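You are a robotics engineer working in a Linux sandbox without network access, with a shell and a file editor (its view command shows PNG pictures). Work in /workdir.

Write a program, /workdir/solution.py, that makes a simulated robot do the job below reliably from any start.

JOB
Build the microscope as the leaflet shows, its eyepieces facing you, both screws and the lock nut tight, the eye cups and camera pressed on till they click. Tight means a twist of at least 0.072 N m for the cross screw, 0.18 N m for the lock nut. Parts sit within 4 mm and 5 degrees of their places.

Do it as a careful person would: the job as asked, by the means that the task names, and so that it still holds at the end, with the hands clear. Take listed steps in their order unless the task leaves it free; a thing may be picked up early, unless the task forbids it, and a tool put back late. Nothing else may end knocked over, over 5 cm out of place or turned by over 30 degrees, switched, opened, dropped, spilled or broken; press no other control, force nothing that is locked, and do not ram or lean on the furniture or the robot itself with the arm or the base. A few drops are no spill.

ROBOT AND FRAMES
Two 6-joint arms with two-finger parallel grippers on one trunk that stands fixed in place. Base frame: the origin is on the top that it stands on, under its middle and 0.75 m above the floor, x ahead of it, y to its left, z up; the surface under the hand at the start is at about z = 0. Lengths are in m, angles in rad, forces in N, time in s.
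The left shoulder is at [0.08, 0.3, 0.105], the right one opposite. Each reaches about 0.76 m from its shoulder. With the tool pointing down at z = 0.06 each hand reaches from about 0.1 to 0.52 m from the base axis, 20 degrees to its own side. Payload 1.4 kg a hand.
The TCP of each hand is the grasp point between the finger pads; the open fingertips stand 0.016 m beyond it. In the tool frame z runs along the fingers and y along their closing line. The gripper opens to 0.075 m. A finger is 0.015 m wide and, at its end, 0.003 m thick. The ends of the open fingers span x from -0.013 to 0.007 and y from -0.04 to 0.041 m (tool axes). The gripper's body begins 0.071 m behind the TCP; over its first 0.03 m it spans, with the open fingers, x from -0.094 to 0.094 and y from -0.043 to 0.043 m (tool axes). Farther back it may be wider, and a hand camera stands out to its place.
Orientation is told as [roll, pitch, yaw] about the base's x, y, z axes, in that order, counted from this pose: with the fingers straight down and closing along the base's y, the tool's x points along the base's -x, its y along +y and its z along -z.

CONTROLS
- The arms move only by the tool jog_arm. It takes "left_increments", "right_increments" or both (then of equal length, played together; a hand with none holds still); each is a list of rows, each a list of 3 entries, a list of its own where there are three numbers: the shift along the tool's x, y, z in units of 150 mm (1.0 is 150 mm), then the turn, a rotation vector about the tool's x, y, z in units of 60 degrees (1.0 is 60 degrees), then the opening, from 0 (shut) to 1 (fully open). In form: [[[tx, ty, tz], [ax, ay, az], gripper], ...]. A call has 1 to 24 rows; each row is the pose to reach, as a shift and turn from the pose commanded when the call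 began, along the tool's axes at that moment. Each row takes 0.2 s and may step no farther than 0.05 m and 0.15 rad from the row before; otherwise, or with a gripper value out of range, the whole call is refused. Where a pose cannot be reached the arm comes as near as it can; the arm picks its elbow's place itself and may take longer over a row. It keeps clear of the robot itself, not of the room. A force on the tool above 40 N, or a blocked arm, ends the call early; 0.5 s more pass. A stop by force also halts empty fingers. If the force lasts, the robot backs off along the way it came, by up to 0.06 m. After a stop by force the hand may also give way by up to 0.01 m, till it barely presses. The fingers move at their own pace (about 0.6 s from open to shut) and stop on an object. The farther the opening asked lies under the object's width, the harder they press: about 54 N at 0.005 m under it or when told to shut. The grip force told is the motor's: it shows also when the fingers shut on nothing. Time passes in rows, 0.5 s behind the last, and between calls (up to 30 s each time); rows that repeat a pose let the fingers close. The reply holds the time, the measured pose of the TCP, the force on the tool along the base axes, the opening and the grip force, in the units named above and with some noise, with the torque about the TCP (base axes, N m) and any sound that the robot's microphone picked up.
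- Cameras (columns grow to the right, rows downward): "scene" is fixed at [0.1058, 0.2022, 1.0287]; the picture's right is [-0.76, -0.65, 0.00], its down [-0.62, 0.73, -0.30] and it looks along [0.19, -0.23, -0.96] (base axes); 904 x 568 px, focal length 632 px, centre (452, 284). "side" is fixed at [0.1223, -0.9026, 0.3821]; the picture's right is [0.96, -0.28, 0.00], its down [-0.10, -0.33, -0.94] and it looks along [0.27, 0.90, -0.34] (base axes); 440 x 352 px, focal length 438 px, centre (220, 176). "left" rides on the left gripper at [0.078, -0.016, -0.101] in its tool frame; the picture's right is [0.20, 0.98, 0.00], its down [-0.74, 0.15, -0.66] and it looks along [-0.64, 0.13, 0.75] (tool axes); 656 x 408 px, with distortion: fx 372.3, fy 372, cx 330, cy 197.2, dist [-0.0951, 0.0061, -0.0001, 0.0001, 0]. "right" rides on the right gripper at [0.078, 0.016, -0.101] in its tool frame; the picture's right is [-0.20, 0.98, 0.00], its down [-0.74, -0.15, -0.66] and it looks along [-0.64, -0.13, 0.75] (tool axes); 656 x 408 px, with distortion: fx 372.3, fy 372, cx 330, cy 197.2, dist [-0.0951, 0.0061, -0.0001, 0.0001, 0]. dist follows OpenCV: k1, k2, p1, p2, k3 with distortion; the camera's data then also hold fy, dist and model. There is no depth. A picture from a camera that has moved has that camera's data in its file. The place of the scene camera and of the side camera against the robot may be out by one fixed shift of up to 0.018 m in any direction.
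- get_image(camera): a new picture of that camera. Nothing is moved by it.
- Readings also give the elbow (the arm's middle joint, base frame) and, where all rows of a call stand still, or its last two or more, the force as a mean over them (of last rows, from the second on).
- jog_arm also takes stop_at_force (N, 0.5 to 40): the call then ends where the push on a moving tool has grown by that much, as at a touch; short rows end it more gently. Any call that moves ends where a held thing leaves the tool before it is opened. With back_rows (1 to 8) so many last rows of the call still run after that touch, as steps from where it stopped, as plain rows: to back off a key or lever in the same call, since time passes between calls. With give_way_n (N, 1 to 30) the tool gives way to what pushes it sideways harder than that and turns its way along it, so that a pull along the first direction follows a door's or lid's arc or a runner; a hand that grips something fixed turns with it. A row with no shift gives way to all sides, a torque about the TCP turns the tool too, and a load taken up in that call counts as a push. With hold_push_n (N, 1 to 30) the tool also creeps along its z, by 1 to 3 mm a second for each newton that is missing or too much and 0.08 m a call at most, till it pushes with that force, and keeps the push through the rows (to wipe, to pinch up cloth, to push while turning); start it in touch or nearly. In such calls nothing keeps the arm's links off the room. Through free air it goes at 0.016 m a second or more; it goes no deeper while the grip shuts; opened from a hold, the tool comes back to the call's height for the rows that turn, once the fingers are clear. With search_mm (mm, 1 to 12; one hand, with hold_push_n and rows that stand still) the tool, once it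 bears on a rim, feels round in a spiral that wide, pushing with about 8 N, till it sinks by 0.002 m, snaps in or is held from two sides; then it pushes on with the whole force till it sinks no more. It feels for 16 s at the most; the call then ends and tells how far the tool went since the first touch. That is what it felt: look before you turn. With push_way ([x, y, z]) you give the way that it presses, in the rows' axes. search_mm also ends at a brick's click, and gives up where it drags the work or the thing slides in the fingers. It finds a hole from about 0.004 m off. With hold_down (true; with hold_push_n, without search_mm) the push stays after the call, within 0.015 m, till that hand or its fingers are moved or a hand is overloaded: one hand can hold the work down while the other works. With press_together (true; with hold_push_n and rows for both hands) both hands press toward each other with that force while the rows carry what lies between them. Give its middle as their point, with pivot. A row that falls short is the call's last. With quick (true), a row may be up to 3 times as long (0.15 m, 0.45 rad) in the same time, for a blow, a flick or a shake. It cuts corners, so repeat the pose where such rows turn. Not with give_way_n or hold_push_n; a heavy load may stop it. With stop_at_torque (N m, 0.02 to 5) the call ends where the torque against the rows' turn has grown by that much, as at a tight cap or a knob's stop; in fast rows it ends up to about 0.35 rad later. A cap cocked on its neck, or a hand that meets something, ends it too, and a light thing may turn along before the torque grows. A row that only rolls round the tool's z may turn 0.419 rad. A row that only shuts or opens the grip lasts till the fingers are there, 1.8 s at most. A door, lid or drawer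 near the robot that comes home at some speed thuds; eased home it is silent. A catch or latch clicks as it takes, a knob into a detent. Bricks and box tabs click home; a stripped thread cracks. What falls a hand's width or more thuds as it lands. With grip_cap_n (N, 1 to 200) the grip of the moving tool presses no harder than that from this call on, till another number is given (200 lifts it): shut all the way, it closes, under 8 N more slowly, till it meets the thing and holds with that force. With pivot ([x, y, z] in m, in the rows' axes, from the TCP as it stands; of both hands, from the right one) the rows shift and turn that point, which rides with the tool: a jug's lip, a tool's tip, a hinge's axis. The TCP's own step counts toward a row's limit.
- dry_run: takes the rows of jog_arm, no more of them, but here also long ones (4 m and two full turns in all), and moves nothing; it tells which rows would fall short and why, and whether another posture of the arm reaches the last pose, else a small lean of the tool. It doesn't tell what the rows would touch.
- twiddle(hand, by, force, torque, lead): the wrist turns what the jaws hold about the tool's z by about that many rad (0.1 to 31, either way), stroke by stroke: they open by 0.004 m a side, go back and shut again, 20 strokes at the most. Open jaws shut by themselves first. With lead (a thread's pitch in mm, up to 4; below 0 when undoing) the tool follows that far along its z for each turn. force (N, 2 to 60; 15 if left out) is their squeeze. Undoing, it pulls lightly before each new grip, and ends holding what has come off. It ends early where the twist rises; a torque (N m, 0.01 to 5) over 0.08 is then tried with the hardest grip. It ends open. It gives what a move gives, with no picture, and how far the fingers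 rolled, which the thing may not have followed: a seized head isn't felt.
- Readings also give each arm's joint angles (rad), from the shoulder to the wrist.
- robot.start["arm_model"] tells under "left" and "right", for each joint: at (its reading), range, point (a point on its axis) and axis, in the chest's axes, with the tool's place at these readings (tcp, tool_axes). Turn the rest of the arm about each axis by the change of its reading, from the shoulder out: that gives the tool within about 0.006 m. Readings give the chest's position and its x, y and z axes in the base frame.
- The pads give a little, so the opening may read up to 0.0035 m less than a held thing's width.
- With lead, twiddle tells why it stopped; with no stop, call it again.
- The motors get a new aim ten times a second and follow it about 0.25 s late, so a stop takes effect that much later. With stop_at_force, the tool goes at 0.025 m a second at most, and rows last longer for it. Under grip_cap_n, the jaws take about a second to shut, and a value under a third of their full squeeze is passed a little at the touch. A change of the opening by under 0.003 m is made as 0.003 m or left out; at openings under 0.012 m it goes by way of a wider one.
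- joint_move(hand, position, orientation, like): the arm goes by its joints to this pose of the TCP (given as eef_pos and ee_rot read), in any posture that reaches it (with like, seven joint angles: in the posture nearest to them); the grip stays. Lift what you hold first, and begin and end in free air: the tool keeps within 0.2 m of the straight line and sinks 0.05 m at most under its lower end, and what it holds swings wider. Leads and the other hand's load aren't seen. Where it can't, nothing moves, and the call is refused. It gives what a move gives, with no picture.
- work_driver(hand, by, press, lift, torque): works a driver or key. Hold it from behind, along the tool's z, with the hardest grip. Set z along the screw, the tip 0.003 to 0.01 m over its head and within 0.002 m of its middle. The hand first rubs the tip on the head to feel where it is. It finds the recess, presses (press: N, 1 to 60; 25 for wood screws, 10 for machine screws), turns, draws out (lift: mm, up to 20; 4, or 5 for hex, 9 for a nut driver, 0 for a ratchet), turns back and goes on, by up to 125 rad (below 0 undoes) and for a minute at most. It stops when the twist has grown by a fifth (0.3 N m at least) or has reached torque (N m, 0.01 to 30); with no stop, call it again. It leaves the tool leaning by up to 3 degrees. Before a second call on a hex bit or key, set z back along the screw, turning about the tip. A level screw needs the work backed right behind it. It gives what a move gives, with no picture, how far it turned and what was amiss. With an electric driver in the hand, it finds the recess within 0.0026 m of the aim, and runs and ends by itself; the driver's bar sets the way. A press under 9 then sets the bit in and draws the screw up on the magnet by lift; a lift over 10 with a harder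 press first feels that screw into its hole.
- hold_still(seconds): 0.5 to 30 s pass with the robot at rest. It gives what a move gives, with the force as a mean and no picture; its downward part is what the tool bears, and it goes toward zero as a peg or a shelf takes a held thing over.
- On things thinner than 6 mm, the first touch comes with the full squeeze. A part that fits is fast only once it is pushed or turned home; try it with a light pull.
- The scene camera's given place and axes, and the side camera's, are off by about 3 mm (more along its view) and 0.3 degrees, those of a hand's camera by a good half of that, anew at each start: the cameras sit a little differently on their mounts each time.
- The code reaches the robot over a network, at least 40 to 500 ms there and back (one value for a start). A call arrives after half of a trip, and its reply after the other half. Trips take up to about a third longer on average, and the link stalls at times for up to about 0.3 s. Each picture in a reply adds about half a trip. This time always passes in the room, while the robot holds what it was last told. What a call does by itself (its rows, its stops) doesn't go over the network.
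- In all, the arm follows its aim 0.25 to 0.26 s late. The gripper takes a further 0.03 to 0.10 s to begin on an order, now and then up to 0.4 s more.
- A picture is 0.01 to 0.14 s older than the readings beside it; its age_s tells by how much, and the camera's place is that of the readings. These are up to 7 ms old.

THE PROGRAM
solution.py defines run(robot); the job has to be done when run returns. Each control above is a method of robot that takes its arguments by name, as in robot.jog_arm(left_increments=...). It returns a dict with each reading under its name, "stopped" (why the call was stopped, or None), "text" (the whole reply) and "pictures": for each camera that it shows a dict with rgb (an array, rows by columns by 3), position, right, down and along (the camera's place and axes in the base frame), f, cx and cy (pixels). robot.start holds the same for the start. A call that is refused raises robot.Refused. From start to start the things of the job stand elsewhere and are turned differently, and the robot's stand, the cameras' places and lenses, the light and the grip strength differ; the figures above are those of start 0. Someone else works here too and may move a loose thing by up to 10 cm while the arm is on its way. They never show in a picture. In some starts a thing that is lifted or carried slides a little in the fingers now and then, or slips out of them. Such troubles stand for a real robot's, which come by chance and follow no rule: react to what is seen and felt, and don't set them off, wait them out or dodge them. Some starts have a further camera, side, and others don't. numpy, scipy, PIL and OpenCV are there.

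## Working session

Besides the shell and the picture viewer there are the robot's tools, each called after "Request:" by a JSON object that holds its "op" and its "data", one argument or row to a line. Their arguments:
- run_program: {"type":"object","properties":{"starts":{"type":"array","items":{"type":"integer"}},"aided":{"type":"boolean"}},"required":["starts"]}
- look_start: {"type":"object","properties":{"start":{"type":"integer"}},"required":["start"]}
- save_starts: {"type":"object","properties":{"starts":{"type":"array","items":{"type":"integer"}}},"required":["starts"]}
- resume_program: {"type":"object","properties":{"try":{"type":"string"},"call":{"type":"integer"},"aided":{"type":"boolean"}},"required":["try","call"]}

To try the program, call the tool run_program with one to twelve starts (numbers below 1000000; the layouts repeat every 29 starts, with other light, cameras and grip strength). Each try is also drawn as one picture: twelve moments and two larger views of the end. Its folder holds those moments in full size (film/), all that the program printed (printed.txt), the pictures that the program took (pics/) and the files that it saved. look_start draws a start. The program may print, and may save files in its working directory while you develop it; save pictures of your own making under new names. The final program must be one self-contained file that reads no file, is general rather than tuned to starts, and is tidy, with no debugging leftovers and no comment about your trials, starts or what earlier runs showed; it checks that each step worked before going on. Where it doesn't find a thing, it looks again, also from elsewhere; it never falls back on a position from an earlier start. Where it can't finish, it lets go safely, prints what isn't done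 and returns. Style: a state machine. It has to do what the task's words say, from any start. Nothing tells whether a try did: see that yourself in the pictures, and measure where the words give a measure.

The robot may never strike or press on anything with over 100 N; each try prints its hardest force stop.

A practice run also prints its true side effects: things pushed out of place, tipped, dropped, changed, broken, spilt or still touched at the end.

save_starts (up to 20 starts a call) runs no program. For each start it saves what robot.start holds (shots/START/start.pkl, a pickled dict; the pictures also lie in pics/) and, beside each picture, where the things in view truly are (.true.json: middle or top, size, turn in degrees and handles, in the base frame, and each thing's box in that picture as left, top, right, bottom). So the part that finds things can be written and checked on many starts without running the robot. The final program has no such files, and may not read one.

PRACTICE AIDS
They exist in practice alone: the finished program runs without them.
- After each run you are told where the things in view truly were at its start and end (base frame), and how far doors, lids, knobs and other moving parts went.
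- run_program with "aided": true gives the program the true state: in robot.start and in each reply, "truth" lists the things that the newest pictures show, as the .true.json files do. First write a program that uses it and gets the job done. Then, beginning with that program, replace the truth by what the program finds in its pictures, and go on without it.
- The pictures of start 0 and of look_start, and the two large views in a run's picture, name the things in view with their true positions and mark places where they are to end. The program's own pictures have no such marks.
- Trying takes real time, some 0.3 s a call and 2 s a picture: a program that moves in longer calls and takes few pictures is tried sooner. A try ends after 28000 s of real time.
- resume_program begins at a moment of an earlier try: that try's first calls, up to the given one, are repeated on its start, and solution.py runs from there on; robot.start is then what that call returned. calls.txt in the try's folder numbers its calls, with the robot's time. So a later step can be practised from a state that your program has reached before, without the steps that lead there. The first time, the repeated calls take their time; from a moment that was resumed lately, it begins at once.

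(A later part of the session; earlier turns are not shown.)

```bash
cd /workdir; cat src/o_job.py src/n_base.py
```

```text
from n_base import *
# ---------------------------------------------------------------------------------------------
# The job, as a state machine. Each state is a method that gives the next one.

SHADING_STEP, HEAD_STEP = (next(step for step in STEPS if step.kind is kind) for kind in (LAMP, HEAD))


class Job:
    MOST_TROUBLES, MOST_ERRANDS, MOST_TRIES = 12, 25, 4

    def __init__(self, robot):
        self.robot, self.hands = robot, Hands(robot)
        self.world = self.hands.world
        self.built, self.tries, self.undone = {"base": self.world.base}, collections.Counter(), []
        self.errand = self.trouble = None
        self.troubles = self.errands = 0
        self.state = self.survey

    @property
    def step(self):
        return next((step for step in STEPS if step.name not in self.built), None)

    @property
    def carrier(self):
        return self.built[self.step.carrier]

    @property
    def parts(self):
        """The things that may serve for the step in hand."""
        return [thing for thing in self.world.things if thing.kind is self.step.kind and thing not in self.built.values()]

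    @property
    def fitted(self):
        """The part that has been put in its place but not yet accepted."""
        return next((thing for thing in self.parts if thing.known and thing.parent is self.carrier), None)

    @property
    def askew(self):
        """The first step whose part may have spun out of line."""
        for step in STEPS:
            thing = self.built.get(step.name)
            if step.spins and thing and self.tries["straightening", step.name] < self.MOST_TRIES:
                if abs(step.offset(thing)[5]) + math.sqrt(thing.doubt(thing.parent)[5, 5]) > 3 * DEG:
                    return step
        return None

    @property
    def missed(self):
        """A part that may have been moved or knocked off, as pictures have lacked it."""
        tops = [t for t in self.built.values() if t.kind in (CLIP, CUP, CAMERA) and self.tries["verifying", t] < 1]
        return next((thing for thing in self.world.movable() + tops if thing.misses > 1 and thing.known), None)

    def step_of(self, thing):
        return next((step for step in STEPS if thing and self.built.get(step.name) is thing), None)

    def run(self):
        while self.state:
            try:
                self.state = self.state()
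            except (Trouble, self.robot.Refused) as trouble:
                note("TROUBLE", trouble)
                self.trouble, self.troubles = trouble, self.troubles + getattr(trouble, "weight", 1)
                self.state = self.recover if self.troubles < self.MOST_TROUBLES else self.give_up
            checkpoint(self)

    def survey(self):
        self.hands.survey()
        return self.plan

    def plan(self):
        world, step = self.world, self.step
        self.need([world.base])
        if self.missed:
            return self.verify
        if step is FACING_STEP and not self.fitted and world.askance() and self.errands < self.MOST_ERRANDS:
            return self.face
        if self.askew:
            return self.straighten
        if step is None:
            return self.finish
        if self.fitted:
            return self.check
        return self.stage if step.kind in (COLUMN, LONG, BARREL) else self.fetch

    def verify(self):
        """Looks for a missed part. A built one counts as come off only if it turns up on the table."""
        thing, step = self.missed, self.step_of(self.missed)
        self.tries["verifying", thing] += 1
        if step is None:
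            if not self.hands.finds_in_place(thing):
                raise Lost(thing)
        elif not self.hands.finds_in_seat(thing, step, self.built[step.carrier]):
            self.hands.find([thing], thing.T[:2, 3])
            if thing.known:
                del self.built[step.name]
            else:
                step.place(thing, self.built[step.carrier])
        thing.misses = 0
        return self.plan

    def stage(self):
        """Before the microscope grows, brings in the parts that would be out of reach in their turn."""
        for thing in self.world.movable():
            if thing not in self.parts and self.tries["staging", thing] < self.MOST_TRIES and not stays_in_reach(self.world, thing):
                self.errand = rescue(self.world, thing)
                self.tries["staging", thing] += 1 if self.errand else self.MOST_TRIES
                note("errand staging", thing.kind.name, self.errand and (self.errand.thing.kind.name, desc(self.errand.pick), desc(self.errand.goal), self.errand.goal.T[:2, 3]))
                if self.errand:
                    return self.take
        return self.fetch

    def fetch(self):
        self.need(self.parts)
        errand = self.step.thread and self.errands < 4 and Turning(self.hands, self.step, self.carrier, self.parts[0]).clearing()
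        return self.start(errand or Fetching(self.world, self.step, self.carrier).errand(self.errands < 3))

    def need(self, things):
        if not any(thing.known for thing in things):
            self.hands.find(things[:1], things[0].T[:2, 3])
            if not things[0].known:
                raise Stuck("no %s is found" % things[0].kind.name)

    def start(self, errand):
        self.errand, self.errands = errand, self.errands + 1
        if errand is None or self.errands > self.MOST_ERRANDS:
            raise Stuck("there is no way to get at the %s" % self.step.name)
        note("errand", self.step.name, errand.thing.kind.name, errand.fits, desc(errand.pick), desc(errand.goal), errand.goal.T[:2, 3])
        return self.take

    def face(self):
        """Turns the base to face the robot, once the parts round it are cleared away."""
        facing = Facing(self.hands, self.built["column"])
        errand = facing.clearing()
        if errand:
            return self.start(errand)
        self.errands += 1
        facing.stroke()
        if not self.world.askance():
            self.errands = self.troubles = 0
        return self.plan

    def take(self):
        if self.errand.pick.grip.pull is not None:
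            self.hands.draw_in(self.errand.thing, self.errand.pick)
            return self.plan
        self.hands.pick(self.errand.thing, self.errand.pick)
        return self.fit if self.errand.fits else self.set_down

    def set_down(self):
        self.hands.put(self.errand.goal)
        return self.plan

    def fit(self):
        fitting = Fitting(self.hands, self.step, self.carrier, self.errand.goal)
        fitting.insert()
        fitting.let_go()
        self.trouble = None
        return self.check

    def check(self):
        """Looks whether the part sits in its place. One that doesn't is taken off and fitted anew."""
        step, thing = self.step, self.fitted
        self.hands.examine(thing, step)
        if self.askew:
            return self.straighten
        if not step.is_home(thing):
            thing.loosen(loosely(thing.shape, 1 * MM, np.array([2, 2, 0.1])))
            self.hands.examine(thing, step, 2)
        if not step.is_home(thing):
            thing.rise = (self.carrier.T @ step.seat)[:3, 2] * (max(step.depth - step.offset(thing)[2], 0) + HOVER)
            thing.attach(None)
            raise Trouble("the %s is not home" % step.name)
        if step.clicks and not self.world.clicked:
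            return self.press
        return self.turn if step.thread else self.accept

    def press(self):
        step, thing = self.step, self.fitted
        self.tries["pressing", step.name] += 1
        if self.tries["pressing", step.name] > self.MOST_TRIES:
            self.undone.append("the click of the " + step.name)
            return self.accept
        Pressing(self.hands, step, thing).run()
        HEAD_STEP.seat_in_belief(self.carrier)
        thing.loosen(spread(0.7 * MM, 0.1))
        return self.check

    def turn(self):
        Turning(self.hands, self.step, self.carrier, self.fitted).run(self.trouble is not None)
        return self.accept

    def accept(self):
        step, thing = self.step, self.fitted
        step.seat_in_belief(thing)
        self.built[step.name], self.trouble, self.troubles, self.errands = thing, None, 0, 0
        self.world.refused.clear()
        self.world.thudded = False
        self.tries.clear()
        for other in self.built.values() if self.step is SHADING_STEP else ():
            other.loosen(other.spin())
        return self.plan

    def straighten(self):
        step = self.askew
        thing = self.built[step.name]
        self.tries["straightening", step.name] += 1
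        self.hands.examine(thing, step, 1)
        stance = abs(step.offset(thing)[5]) > 2 * DEG and turning_stance(self.world, thing, -step.offset(thing)[5])
        note("straighten", step.name, step.offset(thing), stance and desc(stance))
        if stance:
            self.hands.seize(thing, stance)
            fitting = Fitting(self.hands, step, self.built[step.carrier], stance)
            fitting.straighten()
            fitting.let_go()
            self.hands.examine(thing, step, 1)
            step.seat_in_belief(thing)
        return self.plan

    def recover(self):
        if isinstance(self.trouble, Lost):
            self.seek(self.trouble.thing)
        elif isinstance(self.trouble, Stuck):
            self.world.refused.clear()
            self.doubt_parts()
            self.hands.look_round()
        self.empty_hands()
        return self.plan

    def doubt_parts(self):
        for thing in self.parts if self.step else ():
            if thing.known and thing.loose and not self.hands.finds_in_place(thing):
                self.hands.forget(thing)

    def seek(self, thing):
        if thing not in self.built.values() or len(self.built) == 1:
            over_seat = thing.parent and thing in self.parts and norm((inv(self.carrier.T @ self.step.seat) @ thing.T)[:2, 3]) < 0.02
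            self.hands.forget(thing)
            if not (over_seat and self.hands.finds_in_seat(thing, self.step, self.carrier)):
                self.hands.find([thing], thing.T[:2, 3])

    def empty_hands(self):
        """Puts a held part back where it came from; a built one is let go where it is."""
        for arm in self.hands.arms.values():
            step = self.step_of(arm.held)
            if step:
                arm.held.attach(self.built[step.carrier])
                arm.grip(min(arm.tool.width + 7 * MM, FULL))
            elif arm.held:
                self.hands.put_away(arm, self.errand.pick)

    def give_up(self):
        for action in (self.empty_hands, self.hands.lower_and_open, self.hands.park_both):
            with contextlib.suppress(Trouble, self.robot.Refused):
                action()
        print("Stopped because %s." % self.trouble)
        return self.report

    def finish(self):
        self.hands.park_both()
        return self.report

    def report(self):
        for step in STEPS:
            if step.name not in self.built:
                self.undone.append("the " + step.name)
            elif step.spins and abs(step.offset(self.built[step.name])[5]) > 5 * DEG:
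                self.undone.append("the heading of the " + step.name)
        print("Not done: %s." % ", ".join(self.undone) if self.undone else "The microscope is built.")


def run(robot):
    Job(robot).run()


def checkpoint(job):
    pass
from m_turn import *
# ---------------------------------------------------------------------------------------------
# Turning the base on the table. The column, once screwed on, is the handle.

FACING_STEP = next(step for step in STEPS if step.name == "right screw")
BASE_RIM = np.array([(x, y, 12, 11) for x in np.linspace(-69.5, 69.5, 9) for y in np.linspace(-89.5, 89.5, 11)]) * MM


class Facing:
    LIFT = 7

    def __init__(self, hands, column):
        self.hands, self.world, self.base, self.column = hands, hands.world, hands.world.base, column
        self.loose = self.world.movable()
        self.planner = Planner(self.world, column, self.loose + self.world.built())
        options = [(self.cost(poses), poses) for poses in self.courses()]
        cost, self.poses = min(options, key=lambda option: option[0])
        self.stance, self.count = max(self.holds(), key=lambda hold: hold[1] + 0.05 * hold[0].grip.lean - hold[0].cost, default=(None, 0))
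        note("facing", cost, len(self.poses), self.count, self.stance and desc(self.stance))
        if cost == math.inf or self.count < min(4, len(self.poses)):
            raise Stuck("there is no room to turn the base")

    def courses(self):
        """Lists of poses by which the base first slides, then turns."""
        T, angle = self.base.T, misheading(self.base)
        for x in (0.32, 0.34, 0.36, np.clip(T[0, 3], 0.31, 0.37)):
            for dy in (0, -0.02, 0.02, -0.04, 0.04):
                way = np.array([x - T[0, 3], dy, 0])
                slid = [pose(way * s) @ T for s in np.linspace(0, 1, round(norm(way) / 0.01) + 1)]
                for turn in [angle] + [angle - math.copysign(2 * math.pi, angle)] * (abs(angle) > 2.5):
                    yield slid + [slid[-1] @ rz(a) for a in np.linspace(0, turn, int(abs(turn) / 0.08) + 2)[1:]]

    def swept(self, poses):
        return np.vstack([moved(T, BASE_RIM) for T in poses[::-2]])

    def cost(self, poses):
        balls = self.swept(poses)
        room = min(self.world.table.distances(balls[:, :3] + UP * 0.015).min() - 0.011,
                   *(shape.distance(apply(inv(T), balls[:, :3])).min() - 0.011 for shape, T in self.planner.others + ROBOT))
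        return math.inf if room < 6 * MM else sum(touches(thing, balls, 0.012) for thing in self.loose) + 0.05 * len(poses) + 0.03 / room

    def holds(self):
        """The stances at the column with nearly level fingers, each with the number of poses that the hand can follow."""
        near, back = Planner(self.world, self.column, self.loose), inv(self.base.T)

        def free(stance, T):
            return self.planner.allows(stance, [T @ back @ X for X in stance.poses[-4::3]])

        for hand in HANDS:
            for grip in (grip for grip in near.grips if grip.lean > 40 and grip.T[2, 3] < 0.1):
                for option in near.reaches(hand, self.column.T, grip, UP * MM):
                    stance = near.stance(hand, self.column.T, grip, UP * MM, [option])
                    if stance:
                        yield stance.against(self.column), next((k for k, T in enumerate(self.poses) if not free(stance, T)), len(self.poses))

    def clearing(self):
        """An errand that takes a part out of the way of the base or the hand, if one is in it."""
        tool, held = self.world.tools[self.stance.hand], self.column.local @ self.stance.grip.T
        balls = np.vstack([self.swept(self.poses)] + [tool.balls(tool.rough_joints(T @ held), self.stance.opening) for T in self.poses[:self.count:2]])
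        things = [thing for thing in self.loose if touches(thing, balls, 0.01)]
        errand = removal(self.world, things, balls)
        if things and not errand:
            raise Stuck("there is no room to turn the base")
        return errand

    def stroke(self):
        """Takes the base as far along its course as the hand can go, bearing a part of its weight."""
        base, seat = self.base, self.column.local
        arm = self.hands.seize(self.column, self.stance)
        self.column.reset(base, seat, self.column.play)
        held, way = inv(base.T) @ arm.tool.T, base.T[:3, :3].T @ self.stance.way
        poses = [between(A, B, s) for A, B in zip(self.poses, self.poses[1:self.count]) for s in (0.5, 1)]
        rows = [arm.command(T @ held, UP * min(2 + 2 * k, self.LIFT)) for k, T in enumerate(self.poses[:1] * 2 + poses)]
        arm.play(rows + rows[-1:])
        note("base turned", arm.tool.width, arm.force, np.array(arm.reply[arm.hand + "_wrist_torque"]), twist(inv(self.poses[self.count - 1] @ held) @ arm.tool.T))
        T = arm.tool.T @ inv(held)
        base.put(shift(*T[:2, 3], 0) @ rz(yaw_of(T)), 4 * MM, 4)
        arm.glide([base.T @ held] * 2)
        arm.grip(self.stance.opening)
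        arm.glide([pose(base.T[:3, :3] @ way * self.stance.standoff) @ arm.tool.T], 8 * MM)
        self.hands.look(arm.hand)
        view = self.hands.inspect(base.T[:3, 3], lambda ray: ray[2], arm.hand, (0.3, 0.35, 0.26))
        if not view.shows(base):
            self.world.seek(view, base, self.poses[:self.count], base.nudged())
        if not view.shows(base):
            raise Lost(base)
```

```bash
cd /workdir; cat src/i_plan.py
```

```text
from h_space import *
# ---------------------------------------------------------------------------------------------
# Choosing grips, and places on the table to change them.

STANDOFFS = (40 * MM, 55 * MM, 70 * MM)
BODY_GAP, JOINT_GAP = 4 * MM, 0.07
EASY_PLACE = np.array([0.35, -0.3, 0])
LOW_POINTS = np.array([(x * MM, y * MM, z * MM, 1) for x, z in ((7, 16), (-6, 16), (-94, -59), (90, -100)) for y in (3, -3)]).T


class Stance:
    """A hand at a part: the part's pose, the grip, the way and length by which the open hand comes and goes, and its poses."""

    def __init__(self, hand, T, grip, way, standoff, opening, poses, cost):
        self.hand, self.T, self.grip, self.way, self.standoff, self.opening, self.poses = hand, T, grip, way, standoff, opening, poses
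        self.cost = cost + grip.cost + 0.15 * (hand == "left")

    def against(self, thing):
        """The same stance, taken as a grip on this thing in its present pose."""
        stance = copy.copy(self)
        stance.grip, stance.T = self.grip.shifted(inv(thing.T) @ self.T @ self.grip.T), thing.T
        return stance


def cheapest(options):
    return sorted(filter(None, options), key=lambda option: option.cost)


def is_sound(kind, grip):
    """Whether nothing but the pads meets the part."""
    balls = moved(grip.T, hand_balls("right", grip.width + 2.5 * MM))
    d = kind.shape.distance(balls[:, :3]) - balls[:, 3] * (balls[:, 3] > 5 * MM)
    return d.min() > 0 and d[2 * len(FINGER):].min() > BODY_GAP


@functools.lru_cache(None)
def sound_grips(kind):
    return [grip for grip in kind.grips if is_sound(kind, grip)]


@functools.lru_cache(None)
def steep_grips(kind):
    """Further grips for a part that has fallen over: from any side, higher or lower, and with the ends of the fingers too."""
    grips = []
    for grip, rise in itertools.product(kind.grips, np.array([0, 2.5, -3, -10]) * MM):
        pad = apply(grip.T, grip.spot + (0, grip.width / 2, 0)) + UP * rise
        if not grip.lean and np.abs(grip.T[:2, 1]).max() > 0.99 and kind.shape.distance(pad[None])[0] < 0.6 * MM:
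            for lean, way, depth in itertools.product((39, 45, 51, 70, 90, 110, 129, 135, 141), (1, -1), {grip.spot[2], 14 * MM}):
                spot = np.array([grip.spot[0], 0, depth])
                grips.append(grip.shifted(shift(0, 0, rise) @ grip.T @ pose(grip.spot) @ ry(way * lean * DEG) @ pose(-spot),
                                          spot=spot, lean=lean, cost=grip.cost + 0.1 + 60 * (depth - grip.spot[2]) + 20 * abs(rise)))
    return [grip for grip in grips if is_sound(kind, grip)]


@functools.lru_cache(None)
def table_grips(kind, rest=0, fallen=False):
    """The sound grips in which the hand keeps off the table while the part lies on it in one of its rests."""
    def keeps_off(T, width):
        balls = moved(T, hand_balls("right", width + 7 * MM))
        heights = balls[:, 2] - balls[:, 3]
        return heights.min() > kind.gap and heights[2 * len(FINGER):].min() > BODY_GAP + 0.5 * MM
    return [grip for grip in sound_grips(kind) + (steep_grips(kind) if fallen else [])
            if any(keeps_off(kind.rests[rest] @ turn @ grip.T, grip.width) for turn in kind.turns)]


def skewed(grip):
    turns = [np.array([x, 0, z]) * DEG for x in (-12, -6, 0, 6, 12) for z in (-12, -6, 0, 6, 12) if 0 < math.hypot(x, z) < 14]
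    return [grip.shifted(grip.T @ about(grip.spot, nudge(np.r_[0, 0, 0, turn])), squared=grip, cost=grip.cost + 3 * norm(turn)) for turn in turns]


@functools.lru_cache(None)
def tip_grips(kind):
    """Finely graded grips that hold a part near its top or its edge, with the very ends of the fingers, some of them askew."""
    grips = []
    for grip in sound_grips(kind):
        pad, axis = apply(grip.T, grip.spot + (0, grip.width / 2, 0)), grip.axis if kind.folds else np.eye(4)
        along = np.cross(grip.T[:3, 1], UP) * 12 * MM
        rises = [0.0] + [z for z in (3 * MM, 6 * MM) if kind.shape.distance((pad + UP * (z + 3 * MM))[None])[0] < 1 * MM][-1:]
        if axis is None:
            moves = [pose(along * s) for s in (0, 1, -1) if not s or kind.shape.distance((pad + 1.3 * s * along)[None])[0] < 1 * MM]
        else:
            moves = [axis @ rz(angle * DEG) @ inv(axis) for angle in (-10, 0, 10)]
        for rise, move, lean, depth in itertools.product(rises, moves, (-3, 0, 3) if grip.lean < 30 else (-2, 0, 2), (13 * MM, 15.5 * MM)):
            spot = np.array([grip.spot[0], 0, max(depth, grip.spot[2])])
            grips.append(grip.shifted(shift(0, 0, rise) @ move @ grip.T @ pose(grip.spot) @ ry(lean * DEG) @ pose(-spot),
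                                      spot=spot, cost=grip.cost + 100 * (depth - 13 * MM)))
            if not grip.squash and not lean and depth < 15 * MM and norm(move - np.eye(4)) < 1e-9:
                grips += skewed(grips[-1])
    return grips


class Planner:
    """Plans the handling of one thing, which is to be set down in one of its rests if at all.

    The things in ignored count as taken away, the bodies in added as standing there too."""

    BODY_GAP, ARRIVAL_GAP, LENIENCE = BODY_GAP, 7 * MM, 0.0

    def __init__(self, world, thing, ignored=(), added=(), rest=0):
        self.world, self.thing, self.kind, self.rest = world, thing, thing.kind, rest
        self.others = [(t.shape, t.T) for t in world.known() if t is not thing and t not in ignored] + list(added)
        self.spaces = {hand: Space(world, hand, self.others, True, 0.0, self.LENIENCE) for hand in HANDS}
        self.grips = sound_grips(self.kind)

    def strain(self, hand, T):
        """What a tool pose costs the joints; infinite where they don't reach it."""
        q = self.world.tools[hand].rough_joints(T)
        room = joint_room(q)
        if room < JOINT_GAP or self.world.refuses(hand, q):
            return math.inf
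        return 0.03 / room + 0.1 * abs(q[4]) + 0.05 * abs(q[5]) + 0.2 * max(1.1 - q[2], 0)

    def near(self, hand, T):
        return norm(apply(T, self.kind.shape.centre) - ROOT[hand]) < 0.76 + self.kind.shape.radius

    def crowding(self, hand, poses, opening, margin=-math.inf):
        """What the nearness of things costs along these tool poses; infinite where the hand meets one."""
        space, worst = self.spaces[hand], 0.0
        for T in poses:
            q = space.tool.rough_joints(T)
            if joint_room(q) < JOINT_GAP - 0.03:
                return math.inf
            finger, body, _ = space.gaps(q, opening, T=T)
            if finger < max(self.kind.gap, margin) or body < max(self.BODY_GAP, margin):
                return math.inf
            worst = max(worst, 0.3 * MM / (finger - self.kind.gap + 0.8 * MM) + 3 * MM / body)
        return worst

    def allows(self, stance, poses):
        """Whether the open hand of a stance reaches these tool poses and has room there."""
        return all(self.strain(stance.hand, T) < math.inf for T in poses) and self.crowding(stance.hand, poses, stance.opening) < math.inf

    def reaches(self, hand, T, grip, rise):
        """The part's like poses in which a hand reaches a grip over the table, with the strain; the easiest first."""
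        poses = T @ np.array(self.kind.turns)
        tips = (poses @ grip.T)[:, 2] @ (LOW_POINTS + np.outer((0, grip.width / 2, 0, 0), np.sign(LOW_POINTS[1])))
        found = []
        for P in poses[tips.min(1) > self.kind.gap - 0.5 * MM]:
            strain = self.strain(hand, P @ grip.T)
            if strain < math.inf:
                found.append((strain + self.strain(hand, pose(rise) @ P @ grip.T), P))
        return sorted((option for option in found if option[0] < math.inf), key=lambda option: option[0])

    def stance(self, hand, T, grip, rise, options=None):
        """The best way to stand at the part in pose T, from where it can be raised by the vector rise."""
        for strain, P in options or self.reaches(hand, T, grip, rise):
            tool = P @ grip.T
            lifted = [pose(rise * s) @ tool for s in np.linspace(0, 1, int(norm(rise) / 0.02) + 2)]
            cost = self.crowding(hand, lifted, grip.width)
            for gape in (16 * MM, 7 * MM) if cost < math.inf else ():
                opening = min(grip.width + gape, 75 * MM)
                for way in (-tool[:3, 2], unit(UP - tool[:3, 2]), UP):
                    standoff, poses, coming = self.approach(hand, P, tool, way, opening)
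                    if coming < math.inf:
                        return Stance(hand, P, grip, way, standoff, opening, lifted + poses, strain / 2 + max(cost, coming) + 2 * MM / gape)
        return None

    def approach(self, hand, P, tool, way, opening):
        """The length, poses and cost of a straight way from the part to where the open hand has room to arrive."""
        def gap(X):
            balls = moved(inv(P) @ X, hand_balls(hand, opening))
            return (self.kind.shape.distance(balls[:, :3]) - balls[:, 3]).min()

        for standoff in STANDOFFS:
            poses = [pose(way * standoff * s) @ tool for s in (0, 0.3, 0.6, 1)]
            if gap(poses[-1]) > 11 * MM:
                cost = self.crowding(hand, poses, opening) if all(gap(X) > 1.5 * MM for X in poses[:-1]) else math.inf
                if cost == math.inf or self.crowding(hand, poses[-1:], opening, self.ARRIVAL_GAP) < math.inf:
                    return standoff, poses, cost
        return 0.0, [], math.inf

    def picks(self, hand, T, grips, most, rise=UP * HOVER):
        """Up to so many stances from which the part in pose T can be lifted, the best first."""
        found = []
        reached = [(grip, self.reaches(hand, T, grip, rise)) for grip in grips if self.near(hand, T)]
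        for grip, options in sorted((r for r in reached if r[1]), key=lambda r: r[0].cost + r[1][0][0] / 2):
            found += filter(None, [self.stance(hand, T, grip, rise, options)])
            if len(found) == most:
                break
        return cheapest(found)

    def all_picks(self):
        grips = table_grips(self.kind, self.rest, self.thing.fallen)
        return cheapest(s for hand in HANDS for s in self.picks(hand, self.thing.T, grips, 8, self.thing.rise))

    def in_place(self):
        """The stances at a part that is only to be turned or pressed where it sits."""
        return cheapest(s for hand in HANDS for s in self.picks(hand, self.thing.T, self.grips, 16, UP * MM))

    def blindness(self, stance, step):
        """How unsure the hand's camera leaves the end of a part that hangs over its seat."""
        T = stance.T @ shift(0, 0, step.depth - step.short + 4 * MM)
        tool, picture = T @ stance.grip.T, self.world.blank(stance.hand, stance.grip.width)
        back = inv(tool @ MOUNT[stance.hand])
        bodies = [(self.kind.shape, T)] + [(t.shape, t.T) for t in self.world.built()]
        seen, firmness = [(shape, back @ X) for shape, X in bodies], np.zeros((2, 6, 6))
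        for k, (shape, X) in enumerate(seen):
            if picture.may_show(apply(X, shape.centre), shape.radius):
                edges = Edges(picture, seen, k)
                J = edges.jacobian(picture, X) @ adjoint(inv(bodies[k][1]) @ T)
                firmness[min(k, 1)] += (J.T * edges.weight * edges.plain) @ J * 0.2
        A = adjoint(inv(T) @ tool)
        priors = [A @ spread(metres, degrees) @ A.T for metres, degrees in ((1 * MM, 2), (2 * MM, 0.5))]
        doubt = sum(np.linalg.inv(np.linalg.inv(P) + H) for P, H in zip(priors, firmness))
        return math.sqrt(doubt[0, 0] + doubt[1, 1])

    def fittings(self, hand, seat, step, grips):
        """The stances at which the part can be brought home to its seat, the best first."""
        rise = seat[:3, 2] * (step.depth - step.short + HOVER)
        found = list(filter(None, [self.stance(hand, seat @ shift(0, 0, step.short), grip, rise) for grip in grips if self.near(hand, seat)]))
        for stance in found:
            stance.blind = self.blindness(stance, step)
            sight = unit((stance.grip.T @ MOUNT[hand])[:3, 3] - UP * step.depth)
            stance.cost += stance.blind / MM + 3 * max(0.4 - sight[2], 0)
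        return cheapest(found)

    def spots(self, near):
        """Free places on the table, the nearest to a point and the roomiest first."""
        size = min(self.kind.shape.high[:2] - self.kind.shape.centre[:2])
        points = self.world.table.clear_points(size + 0.015)
        away = np.min([np.linalg.norm(points[:, :2] - root[:2], axis=1) for root in ROOT.values()], 0)
        points = points[(away > 0.17) & (away < 0.57)]
        balls = np.c_[points[:, :2], np.full(len(points), 0.08), np.zeros(len(points))]
        room = np.full(len(points), 0.09)
        for shape, T in self.others + ROBOT:
            for z in (0.004, 0.03):
                balls[:, 2] = z
                room = np.minimum(room, shape.distance(apply(inv(T), balls[:, :3])) + (0.0 if shape.high[2] > 0.03 else 0.01))
        order = np.argsort(np.linalg.norm(points[:, :2] - near[:2], axis=1) - 3 * room)
        spots = []
        for p in points[order[room[order] > size + 0.02]]:
            if all(norm(p - other) > 0.035 for other in spots):
                spots.append(p)
        return spots

    def rests(self, spot):
        """The poses in which the part can stand on a spot with room round it."""
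        rest = self.kind.rests[self.rest]
        poses = [self.kind.laid(rest, spot, k * math.pi / 6) for k in range(12 if rest[2, 2] < 0.9 else 12 // (self.kind.folds or 12))]
        return [T for T in poses if self.has_room(T, 0.012)]

    def has_room(self, T, gap):
        skin = np.c_[self.kind.skin, np.zeros(len(self.kind.skin))]
        return (self.spaces["right"].distances(moved(shift(0, 0, 0.02) @ T, skin)).min() > gap
                and min(shape.distance(apply(inv(X) @ T, self.kind.skin)).min() for shape, X in self.others) > gap)

    def transfer(self, picks, spots, grips=None):
        """An errand that sets the part down on a spot from where it can be taken in its turn, in one of each hand's given grips."""
        future = Planner(self.world, self.thing, added=self.world.coming(self.kind), rest=self.rest)
        grips = grips or dict.fromkeys(HANDS, table_grips(self.kind, 0, self.rest > 0))
        for spot in spots[:120] if picks else ():
            found = []
            for T in future.rests(spot):
                later = next((stance for hand in HANDS for stance in future.picks(hand, T, grips[hand], 1)), None)
                puts = ((pick, self.stance(pick.hand, T, pick.grip.held, UP * HOVER)) for pick in picks if later)
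                pick, put = next((pair for pair in puts if pair[1]), (None, None))
                if put:
                    found.append(Errand(self.thing, pick, put, False, later.cost))
            if found:
                return cheapest(found)[0]
        return None


class TightPlanner(Planner):
    """Plans for a thing that no ordinary grip gets at, with little room to spare."""

    BODY_GAP, ARRIVAL_GAP, LENIENCE = 1.5 * MM, 2 * MM, 5.5 * MM

    def all_picks(self):
        T, rise = self.thing.T, self.thing.rise
        options = [(self.crowding(hand, [P @ grip.T], grip.width + 7 * MM) + grip.cost + strain / 4, hand, grip, (strain, P))
                   for hand in HANDS if self.near(hand, T) for grip in tip_grips(self.kind) for strain, P in self.reaches(hand, T, grip, rise)]
        stances = (self.stance(hand, T, grip, rise, [option]) for cost, hand, grip, option in sorted(options, key=lambda option: option[0])
                   if cost < math.inf and is_sound(self.kind, grip.held))
        return cheapest(itertools.islice(filter(None, stances), 12))


class HookPlanner(Planner):
    """Plans for a ring that lies too far out for any grip: the shut fingertips reach into it and draw it toward the arm."""

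    def all_picks(self):
        T, stances = self.thing.T, []
        postures = itertools.product(HANDS, (0, -20, 20), (52, 56, 60), (90, -90, 75, -75))
        for hand, turn, lean, roll in postures if self.kind is CUP and abs(T[2, 2]) > 0.9 else ():
            heading = rz(math.atan2(*(T[:3, 3] - ROOT[hand])[1::-1]) + turn * DEG)
            tool = shift(*T[:2, 3], 0) @ heading @ mm(-2, 0, 12) @ ry(-lean * DEG) @ DOWN @ rz(roll * DEG) @ mm(0, 0, -16)
            pull, way = -0.04 * heading[:3, 0], unit(UP - 0.6 * heading[:3, 0])
            poses = [pose(pull * s + way * back) @ tool for s, back in ((0, 0.03), (0, 0), (0.5, 0), (1, 0), (1, 0.03))]
            cost = sum(self.strain(hand, X) for X in poses[:2]) + self.crowding(hand, poses, 0.0)
            if cost < math.inf and all(self.has_room(pose(pull * s) @ T, 3 * MM) for s in (0.5, 1.1)):
                stances.append(Stance(hand, T, self.grips[0].shifted(inv(T) @ tool, width=0.0, pull=pull), way, 0.03, 0.0, poses, cost))
        return cheapest(stances)

    def transfer(self, picks, spots, grips=None):
        return next((Errand(self.thing, pick, pick, False) for pick in picks), None)


class Errand:
    """A thing to pick up, and the stance in which it is fitted or else set down."""

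    def __init__(self, thing, pick, goal, fits, cost=0.0):
        self.thing, self.pick, self.goal, self.fits, self.cost = thing, pick, goal, fits, pick.cost + goal.cost + cost


class Fetching:
    """Chooses the next errand for a step: the fitting itself, a change of grip, or clearing something away."""

    def __init__(self, world, step, carrier):
        self.world, self.step, self.seat = world, step, carrier.T @ step.seat
        self.loose = world.movable()
        self.planners = [Planner(world, thing) for thing in self.loose if thing.kind is step.kind]

    def fittings(self, planner):
        return cheapest(s for hand in HANDS for s in planner.fittings(hand, self.seat, self.step, table_grips(planner.kind)))

    def direct(self, planner, fittings):
        goals = {(s.hand, s.grip): s for s in fittings}
        return cheapest(Errand(planner.thing, pick, goals[hand, pick.grip], True) for hand in HANDS
                        for pick in planner.picks(hand, planner.thing.T, [s.grip for s in fittings if s.hand == hand], 6, planner.thing.rise))

    def regrip(self, planner, onward):
        spots = planner.spots((planner.thing.T[:3, 3] + self.world.base.T[:3, 3]) / 2)
        return cheapest([planner.transfer(planner.all_picks, spots, {hand: [s.grip for s in onward if s.hand == hand] for hand in HANDS})])

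    def errand(self, choosy):
        """A choosy search changes the grip where that gives a clearly better fitting."""
        fittings = [self.fittings(planner) for planner in self.planners]
        if not any(fittings):
            return clearing(self.world, self.fittings(Planner(self.world, self.planners[0].thing, self.loose)))
        for slack in (0.6, math.inf) if choosy else (math.inf,):
            for way in (self.direct, self.regrip):
                found = cheapest(errand for planner, options in zip(self.planners, fittings) if options
                                 for errand in way(planner, [s for s in options if s.cost < options[0].cost + slack]))
                if found:
                    return found[0]
        return next(filter(None, (rescue(self.world, planner.thing) for planner in self.planners)), None)


def stays_in_reach(world, thing):
    """Whether a hand will still get at a thing when the microscope has been built up to it."""
    planner = Planner(world, thing, world.movable(), world.coming(thing.kind))
    return any(planner.picks(hand, thing.T, planner.grips, 1) for hand in HANDS)


def rescue(world, thing):
    """An errand that brings a thing from an awkward place to an easier one, or that makes room for doing so.

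    The best place is one where the right hand can take it from straight above. What can't be stood up at once is first laid on its side."""
    upright = {"right": [grip for grip in sound_grips(thing.kind) if (thing.kind.rests[0] @ grip.T)[2, 2] < -0.98], "left": []}
    sides = [(Planner, k) for k, rest in enumerate(thing.rests) if k and abs(rest[2, 2]) < 0.9]
    for method, rest in [(Planner, 0), *sides, (TightPlanner, 0), (HookPlanner, 0)]:
        planner = method(world, thing, rest=rest)
        spots = [p for p in planner.spots((thing.T[:3, 3] + EASY_PLACE) / 2) if norm(p - thing.T[:3, 3]) > 0.05]
        errand = (not rest and planner.transfer(planner.all_picks, spots, upright) or planner.transfer(planner.all_picks, spots)
                  or clearing(world, method(world, thing, world.movable(), rest=rest).all_picks, [thing]))
        if errand:
            return errand
    return None


def turning_stance(world, thing, angle):
    """A stance from which a part can be turned in its seat: at the part itself, or at an eye cup on it."""
    riders = [t for t in world.built() if t.parent is thing]
    later = Planner(world, thing, riders)
    for handle in [t for t in riders if t.kind is CUP] + [thing]:
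        for stance in Planner(world, handle).in_place():
            stance = stance.against(thing)
            poses = [thing.T @ rz(angle * s) @ inv(thing.T) @ X for s in (0.5, 1.1) for X in stance.poses[-4::3]]
            if (handle is thing or abs(stance.grip.T[0, 1]) > 0.8) and later.allows(stance, poses):
                return stance
    return None


def clearing(world, stances, kept=(), depth=2):
    """An errand that takes a part out of the way of one of these stances."""
    options = []
    for stance in stances:
        tool = world.tools[stance.hand]
        balls = np.vstack([tool.balls(tool.rough_joints(T), stance.opening) for T in stance.poses])
        things = [t for t in world.movable() if t not in kept and touches(t, balls, BODY_GAP)]
        if things:
            options.append((len(things) + 0.5 * stance.cost, things, balls))
    for _, things, balls in sorted(options, key=lambda option: option[0])[:4]:
        errand = removal(world, things, balls, kept, depth)
        if errand:
            return errand
    return None


def touches(thing, balls, gap):
    return (thing.shape.distance(apply(inv(thing.T), balls[:, :3])) - balls[:, 3]).min() < gap


def removal(world, things, balls, kept=(), depth=2):
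    """An errand that moves one of these things to where it is clear of the balls, or that makes room for doing so."""
    for thing in things:
        planner, size = Planner(world, thing), thing.shape.radius + 0.02
        low = np.vstack([balls[balls[:, 2] - balls[:, 3] < thing.shape.high[2] + 0.02][::5], (*world.base.T[:3, 3], 0.15)])
        spots = [p for p in planner.spots(thing.T[:3, 3]) if (np.linalg.norm(low[:, :2] - p[:2], axis=1) - low[:, 3]).min() > size]
        errand = planner.transfer(planner.all_picks, spots)
        if errand:
            return errand
    for thing in things if depth else ():
        errand = clearing(world, Planner(world, thing, world.movable()).all_picks, [*kept, thing], depth - 1)
        if errand:
            return errand
    return None
```

```bash
cd /workdir; cat src/k_hands.py
```

```text
from j_arm import *
# ---------------------------------------------------------------------------------------------
# Looking, picking and putting.

POSTURES = [rz(heading * DEG) @ ry(-lean * DEG) @ DOWN @ rz(roll * DEG)
            for heading in range(0, 360, 20) for lean in (0, 15, 30, 45) for roll in (0, 45, -45, 90, -90, 135, -135, 180)
            if lean or not roll]
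LOOKOUTS = np.array([(0.5, 0.3), (0.2, 0.3), (0.18, 0.1), (0.45, 0.1), (0.47, -0.12), (0.17, -0.1), (0.18, -0.29), (0.48, -0.3)])


class Hands:
    def __init__(self, robot):
        self.robot, self.world = robot, World(robot.start)
        self.arms = {hand: Arm(robot, self.world, hand) for hand in HANDS}

    def look(self, camera, steady=None):
        reply = self.robot.get_image(camera=camera)
        data = reply["pictures"][camera]
        self.world.listen(reply)
        if camera in self.arms:
            self.arms[camera].read_picture(data)
        view = self.world.follow(self.world.view(data, camera), steady)
        for thing in self.world.built():
            if thing.spins and view.lacks(thing):
                self.world.seek(view, thing, [thing.local @ rz(a * DEG) for a in (-6, 6, -14, 14, -24, 24, -36, 36)], thing.spin())
        return view

    def look_at_load(self, arm, steady=False):
        """Looks at the held thing, which may have slid or swung between the pads."""
        thing, spot = arm.held, arm.grasp.spot
        view, size = self.look(arm.hand, thing if steady else None), min(thing.shape.radius, 0.035)
        if view.quality.get(thing, 1.0) < (SEEN if steady else 0.55) and thing.kind is not SCREW:
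            down, A = -arm.tool.T[2, :3] * (1, 0, 1), adjoint(inv(thing.local) @ pose(spot))
            poses = [pose(down * drop * size) @ about(spot, ry(angle * DEG)) @ thing.local
                     for drop in (0, 0.25, 0.5) for angle in (0, -12, 12, -24, 24)]
            self.world.seek(view, thing, poses, A @ spread(np.array([0.12 * size, 0.5 * MM, 0.12 * size]), np.array([3, 5, 3])) @ A.T)
        return view

    def park(self, hand):
        arm = self.arms[hand]
        if np.abs(arm.tool.q - PARK[hand]).max() > 0.1:
            arm.travel(PARK[hand], FULL, self.world.unknown_height())

    def park_both(self):
        for hand in sorted(HANDS, key=lambda hand: -norm(self.arms[hand].tool.q - PARK[hand])):
            self.park(hand)

    def use(self, hand):
        self.park(OTHER[hand])
        return self.arms[hand]

    def viewpoint(self, hand, point, distances, wish, floor=0.0):
        """Joints at which the hand's camera looks at a point. wish gives a cost for the line of sight."""
        tool, options = self.world.tools[hand], []
        space = Space(self.world, hand, self.world.obstacles(), True, floor)
        ray = MOUNT[hand][:3, :3] @ unit(np.array([0, -0.18, 1]))
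        for k, distance in enumerate(distances):
            for R in POSTURES:
                T = pose(point) @ R @ pose(-MOUNT[hand][:3, 3] - ray * distance)
                q = tool.rough_joints(T) if T[2, 3] > floor + 0.03 else None
                if joint_room(q) > 0.1 and not self.world.refuses(hand, q):
                    options.append((wish(R[:3, :3] @ ray) + 0.15 * norm(q - tool.q) + 0.2 * k, len(options), q))
        return next((q for _, _, q in sorted(options)[:150] if all(min(space.gaps(q, width)) > 0.02 for width in (FULL, 0.02))), None)

    def inspect(self, point, wish, hand="right", distances=(0.17, 0.21, 0.26)):
        """Looks at a point from near by with a hand's camera."""
        q = self.viewpoint(hand, point, distances, wish)
        if q is not None:
            self.use(hand).travel(q, FULL)
        return self.look(hand)

    def search(self, camera, thorough=False):
        search = Search(self.world, self.look(camera))
        search.run(thorough)
        return search.strangers

    def search_at(self, point, distance, slant=(0, 0), thorough=False):
        """Searches round a point of the table with a hand's camera. Gives the places of what it can't name."""
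        floor, sight = self.world.unknown_height(), unit(np.r_[slant, -1.0])
        for hand in HANDS if point[1] < 0.08 else HANDS[::-1]:
            q = self.viewpoint(hand, np.r_[point[:2], 0], distance + np.arange(4) * 0.05, lambda ray: angle_between(ray, sight), floor)
            if q is not None:
                self.use(hand).travel(q, FULL, floor)
                return self.search(hand, thorough)
        return []

    def survey(self):
        """Looks over the whole table."""
        for camera in ("scene", *HANDS):
            search = Search(self.world, self.world.follow(self.world.view(self.robot.start["pictures"][camera], camera)))
            search.run()
        for hand, arm in self.arms.items():
            arm.play(joint_rows(hand, arm.tool.q, arm.tool.q - (0, 0.4, 0, 0, 0, 0)))
            self.park(hand)
        self.search("scene")
        self.find([self.world.base], np.array([0.35, -0.3]))
        self.look_round()

    def look_round(self):
        for point in self.lookouts():
            self.search_at(point, 0.3)
        self.find(self.world.things[:-3], self.world.base.T[:2, 3])

    def lookouts(self):
        base = self.world.base
        return np.clip(LOOKOUTS + (0, base.T[1, 3] if base.known else -0.25), -0.75, 0.6)

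    def find(self, things, near):
        """Searches round a place, then wherever something unnamed lies, from new sides till the things are found."""
        for distance, slant in ((0.26, (0, 0)), (0.2, (0.5, -0.4)), (0.24, (0.3, 0.7))):
            if all(thing.known for thing in things):
                return
            strangers, seen = self.search_at(near, distance, slant, True), [near]
            if not all(thing.known for thing in things):
                self.park_both()
                strangers += self.search("scene", True) + [thing.T[:3, 3] for thing in self.world.doubtful()]
            while not all(thing.known for thing in things):
                places = [(norm(p[:2] - near) + cost, p[:2]) for group, cost in ((strangers, 0), (self.lookouts(), 0.3)) for p in group
                          if min(norm(p[:2] - other) for other in seen) > 0.07 and -0.02 < p[0] < 0.7 and self.world.may_hold(p)]
                if not places:
                    break
                seen.append(min(places, key=lambda place: place[0])[1])
                strangers += self.search_at(seen[-1], distance, slant, True)

    def forget(self, thing):
        """Takes a thing to be somewhere on the table near where it was. A hand that had it opens."""
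        arm = next((arm for arm in self.arms.values() if arm.held is thing), None)
        thing.attach(None)
        thing.fallen = True
        self.world.doubt_in(thing)
        if arm:
            arm.tool.load = 0.0
            arm.grip(min(arm.holding + 7 * MM, FULL))

    def examine(self, thing, step, skipped=0):
        """Looks at a fitted part till it has been seen well, first from where the hand is unless that is skipped. Tells how well.

        The height of a shallow part shows only from the side."""
        middle, carrier, best = apply(thing.T, thing.shape.centre), thing.parent, 0.0
        hand = max(HANDS, key=lambda hand: norm(self.arms[hand].tool.q - PARK[hand]))
        for other in (thing, carrier):
            other.loosen(other.spin() / 4)
        wishes = (None, lambda ray: abs(ray[2] + (0.7 if step.spins else 0.3)), lambda ray: abs(ray[2] + 0.8) + abs(ray[1] - 0.4),
                  lambda ray: abs(ray[2] + 0.5) + abs(ray[1] + 0.6))
        for k, wish in list(enumerate(wishes))[skipped:]:
            view = self.inspect(middle, wish) if wish else self.look(hand)
            if k and carrier.spins and not view.shows(thing) and not view.shows(carrier):
                self.world.seek(view, carrier, [carrier.local @ rz(angle * DEG) for angle in range(0, 360, 10)], carrier.spin())
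            if k and not view.shows(thing):
                poses = [step.seat @ shift(0, 0, z) @ rz(angle * DEG) for z in np.arange(0, step.depth + 5 * MM, 8 * MM)
                         for angle in (range(0, 360 // thing.kind.folds, 12) if step.spins else (0,))]
                self.world.seek(view, thing, poses, thing.nudged())
            best = max(best, view.quality.get(thing, 0.0))
            note("result", view.quality.get(thing), view.amount.get(thing), step.offset(thing), np.sqrt(np.diag(thing.doubt(thing.parent))))
            if view.shows(thing) and (k or step.depth > 5 * MM):
                break
        if best < (0.55 if self.world.thudded else 0.42):
            raise Lost(thing)
        return best

    def finds_in_seat(self, thing, step, carrier):
        """Whether a part that was lost over its seat has dropped into it."""
        step.place(thing, carrier)
        with contextlib.suppress(Lost):
            if self.examine(thing, step, 1) > 0.6:
                return True
        self.forget(thing)
        return False

    def vouches(self, view, thing):
        """Whether a near view shows a thing where it is believed to be. A screw or a fallen part is easily mistaken, so it is checked anew."""
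        if (thing.kind is SCREW or len(thing.rests) > 1) and thing.loose and thing in view.quality:
            search = Search(self.world, view)
            if search.maps is not None:
                (search.review if thing.kind is SCREW else search.review_rest)(thing)
        return thing.known and view.shows(thing)

    def finds_in_place(self, thing):
        """Looks from near by whether a loose thing lies where it is believed to."""
        hand = "right" if thing.T[1, 3] < 0.08 else "left"
        return self.vouches(self.inspect(apply(thing.T, thing.shape.centre), lambda ray: 2 * ray[2], hand), thing)

    def pick(self, thing, stance):
        arm = self.seize(thing, stance)
        arm.tool.load = thing.kind.mass
        if thing.kind.lowest(thing.T) < 0.01:
            self.world.table.vacate(thing)
        arm.glide([pose(thing.rise) @ arm.tool.T], 5 * MM)

    def draw_in(self, thing, stance):
        """Draws a ring toward the arm with the shut fingertips."""
        arm, pull = self.reach_for(thing, stance), stance.grip.pull
        T = shift(0, 0, -1.5 * MM) @ arm.tool.T
        arm.glide([T, pose(pull) @ T], 3 * MM)
        thing.put(pose(0.9 * pull) @ thing.T, 6 * MM, 0.1)
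        self.withdraw(arm, stance)
        self.inspect(apply(thing.T, thing.shape.centre), lambda ray: 2 * ray[2], arm.hand)

    def reach_for(self, thing, stance):
        """Brings the fingers to a thing. One that the coming hand sees badly is first checked from above."""
        arm, grip, middle = self.use(stance.hand), stance.grip.T, apply(stance.T, thing.shape.centre)
        thing.relabel(min((thing.T @ turn for turn in thing.kind.turns), key=lambda T: norm(T - stance.T)))

        def goal(back):
            return pose(stance.way * back) @ thing.T @ grip

        def check_place():
            if np.linalg.norm(apply(thing.T, thing.kind.skin) - apply(stance.T, thing.kind.skin), axis=1).max() > 8 * MM:
                raise Trouble("the %s has moved" % thing.kind.name)

        def seen(checked):
            view = self.look(arm.hand, thing if checked else None)
            found = view.quality.get(thing, 1.0) > 0.2 if checked else self.vouches(view, thing)
            check_place()
            return found

        def reach(back, tolerance):
            arm.settle(goal(back), tolerance)
            if norm((goal(back) - arm.tool.T)[:3, 3]) > tolerance + 3 * MM:
                self.world.refused.append((arm.hand, arm.joints_for(goal(0))))
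                arm.glide([goal(stance.standoff)])
                raise Trouble("the hand does not come to the %s" % thing.kind.name)

        grazing = unit((goal(0) @ MOUNT[arm.hand])[:3, 3] - middle)[2] < 0.45
        for checked in (True,) if grazing else (False, True):
            if checked and not self.vouches(self.inspect(middle, lambda ray: 2 * ray[2], arm.hand), thing):
                raise Lost(thing)
            check_place()
            arm.travel(arm.joints_for(goal(stance.standoff)), stance.opening)
            if seen(checked):
                break
            if checked or not thing.known:
                raise Lost(thing)
        reach(stance.standoff, 2 * MM)
        arm.glide([goal(14 * MM)])
        seen(True)
        reach(14 * MM, 1 * MM)
        arm.glide([goal(0)], 5 * MM)
        reach(0, 0.7 * MM)
        return arm

    def seize(self, thing, stance):
        arm = self.reach_for(thing, stance)
        width = arm.grip(stance.grip.squash and stance.grip.width - stance.grip.squash, 200)
        note("grip", thing.kind.name, width, twist(inv(thing.T @ stance.grip.T) @ arm.tool.T))
        if abs(width - stance.grip.width + 1.3 * MM) > min(3.5 * MM, 0.16 * stance.grip.width):
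            arm.grip(stance.opening)
            self.withdraw(arm, stance)
            raise Lost(thing)
        self.clasp(arm, thing, stance.grip)
        return arm

    def clasp(self, arm, thing, grip):
        """Takes in that the closing fingers have centred the thing and squared it to themselves."""
        thing.attach(arm.tool)
        thing.local, grip = thing.local @ grip.T @ inv(grip.held.T), grip.held
        A = adjoint(inv(thing.local))
        thing.loosen(A @ spread(np.array([0.3, 3, 0.3]) * MM, np.array([2, 0.5, 2])) @ A.T)
        axes = np.eye(6)[[1, 3, 5]]
        arm.tool.measure(thing, axes @ twist(thing.local @ grip.T), np.diag([0.3 * MM, 0.5 * DEG, 0.5 * DEG]) ** 2, axes)
        arm.grasp, arm.holding = grip, arm.tool.width

    def release(self, arm, stance, parent):
        thing = arm.held
        thing.attach(parent)
        arm.tool.load = 0.0
        arm.grip(stance.opening)
        return thing

    def withdraw(self, arm, stance):
        T = arm.tool.T
        arm.glide([pose(stance.way * 8 * MM) @ T], 4 * MM)
        arm.glide([pose(stance.way * stance.standoff) @ T])

    def put(self, stance):
        """Sets the held thing down on the table."""
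        arm = self.arms[stance.hand]
        thing = arm.held

        def goal(height):
            return pose(UP * height) @ stance.T @ inv(thing.local)

        arm.travel(arm.joints_for(goal(HOVER)))
        self.look_at_load(arm)
        note("load", thing.kind.name, twist(thing.local @ stance.grip.T))
        arm.settle(goal(HOVER), 2 * MM)
        arm.glide([goal(4 * MM), goal(-1.5 * MM)], 4 * MM)
        note("put", thing.kind.name, twist(inv(stance.T) @ thing.T))
        miss = apply(thing.T - stance.T, thing.shape.centre)
        if miss[2] > 4 * MM or norm(miss[:2]) > 12 * MM:
            self.world.table.shun(apply(stance.T, thing.shape.centre))
            arm.glide([pose(UP * HOVER) @ arm.tool.T], 5 * MM)
            raise Trouble("the %s does not come down on the table" % thing.kind.name)
        self.release(arm, stance, None)
        thing.put(shift(*(thing.T - stance.T)[:2, 3], 0) @ stance.T, 1.5 * MM, 2)
        self.withdraw(arm, stance)
        self.look(arm.hand)

    def put_away(self, arm, pick):
        """Sets the held thing down, as it now lies in the fingers, on a free spot near where it came from."""
        hold = copy.copy(pick)
        hold.grip = arm.grasp.shifted(inv(arm.held.local))
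        for method, stance in ((Planner, hold), (TightPlanner, hold), (TightPlanner, pick)):
            planner = method(self.world, arm.held)
            errand = planner.transfer([stance], planner.spots(pick.T[:3, 3]))
            if errand:
                return self.put(errand.goal)
        if arm.held.kind.lowest(pick.T) > 0.01:
            raise Stuck("there is no place to put the %s down" % arm.held.kind.name)
        return self.put(pick)

    def lower_and_open(self):
        """The last resort: a held thing is lowered till it rests on something, and let go."""
        for arm in self.arms.values():
            if arm.held:
                arm.glide([shift(0, 0, -arm.held.kind.lowest(arm.held.T)) @ arm.tool.T], 5 * MM, stop_at_force=10)
                self.forget(arm.held)
```

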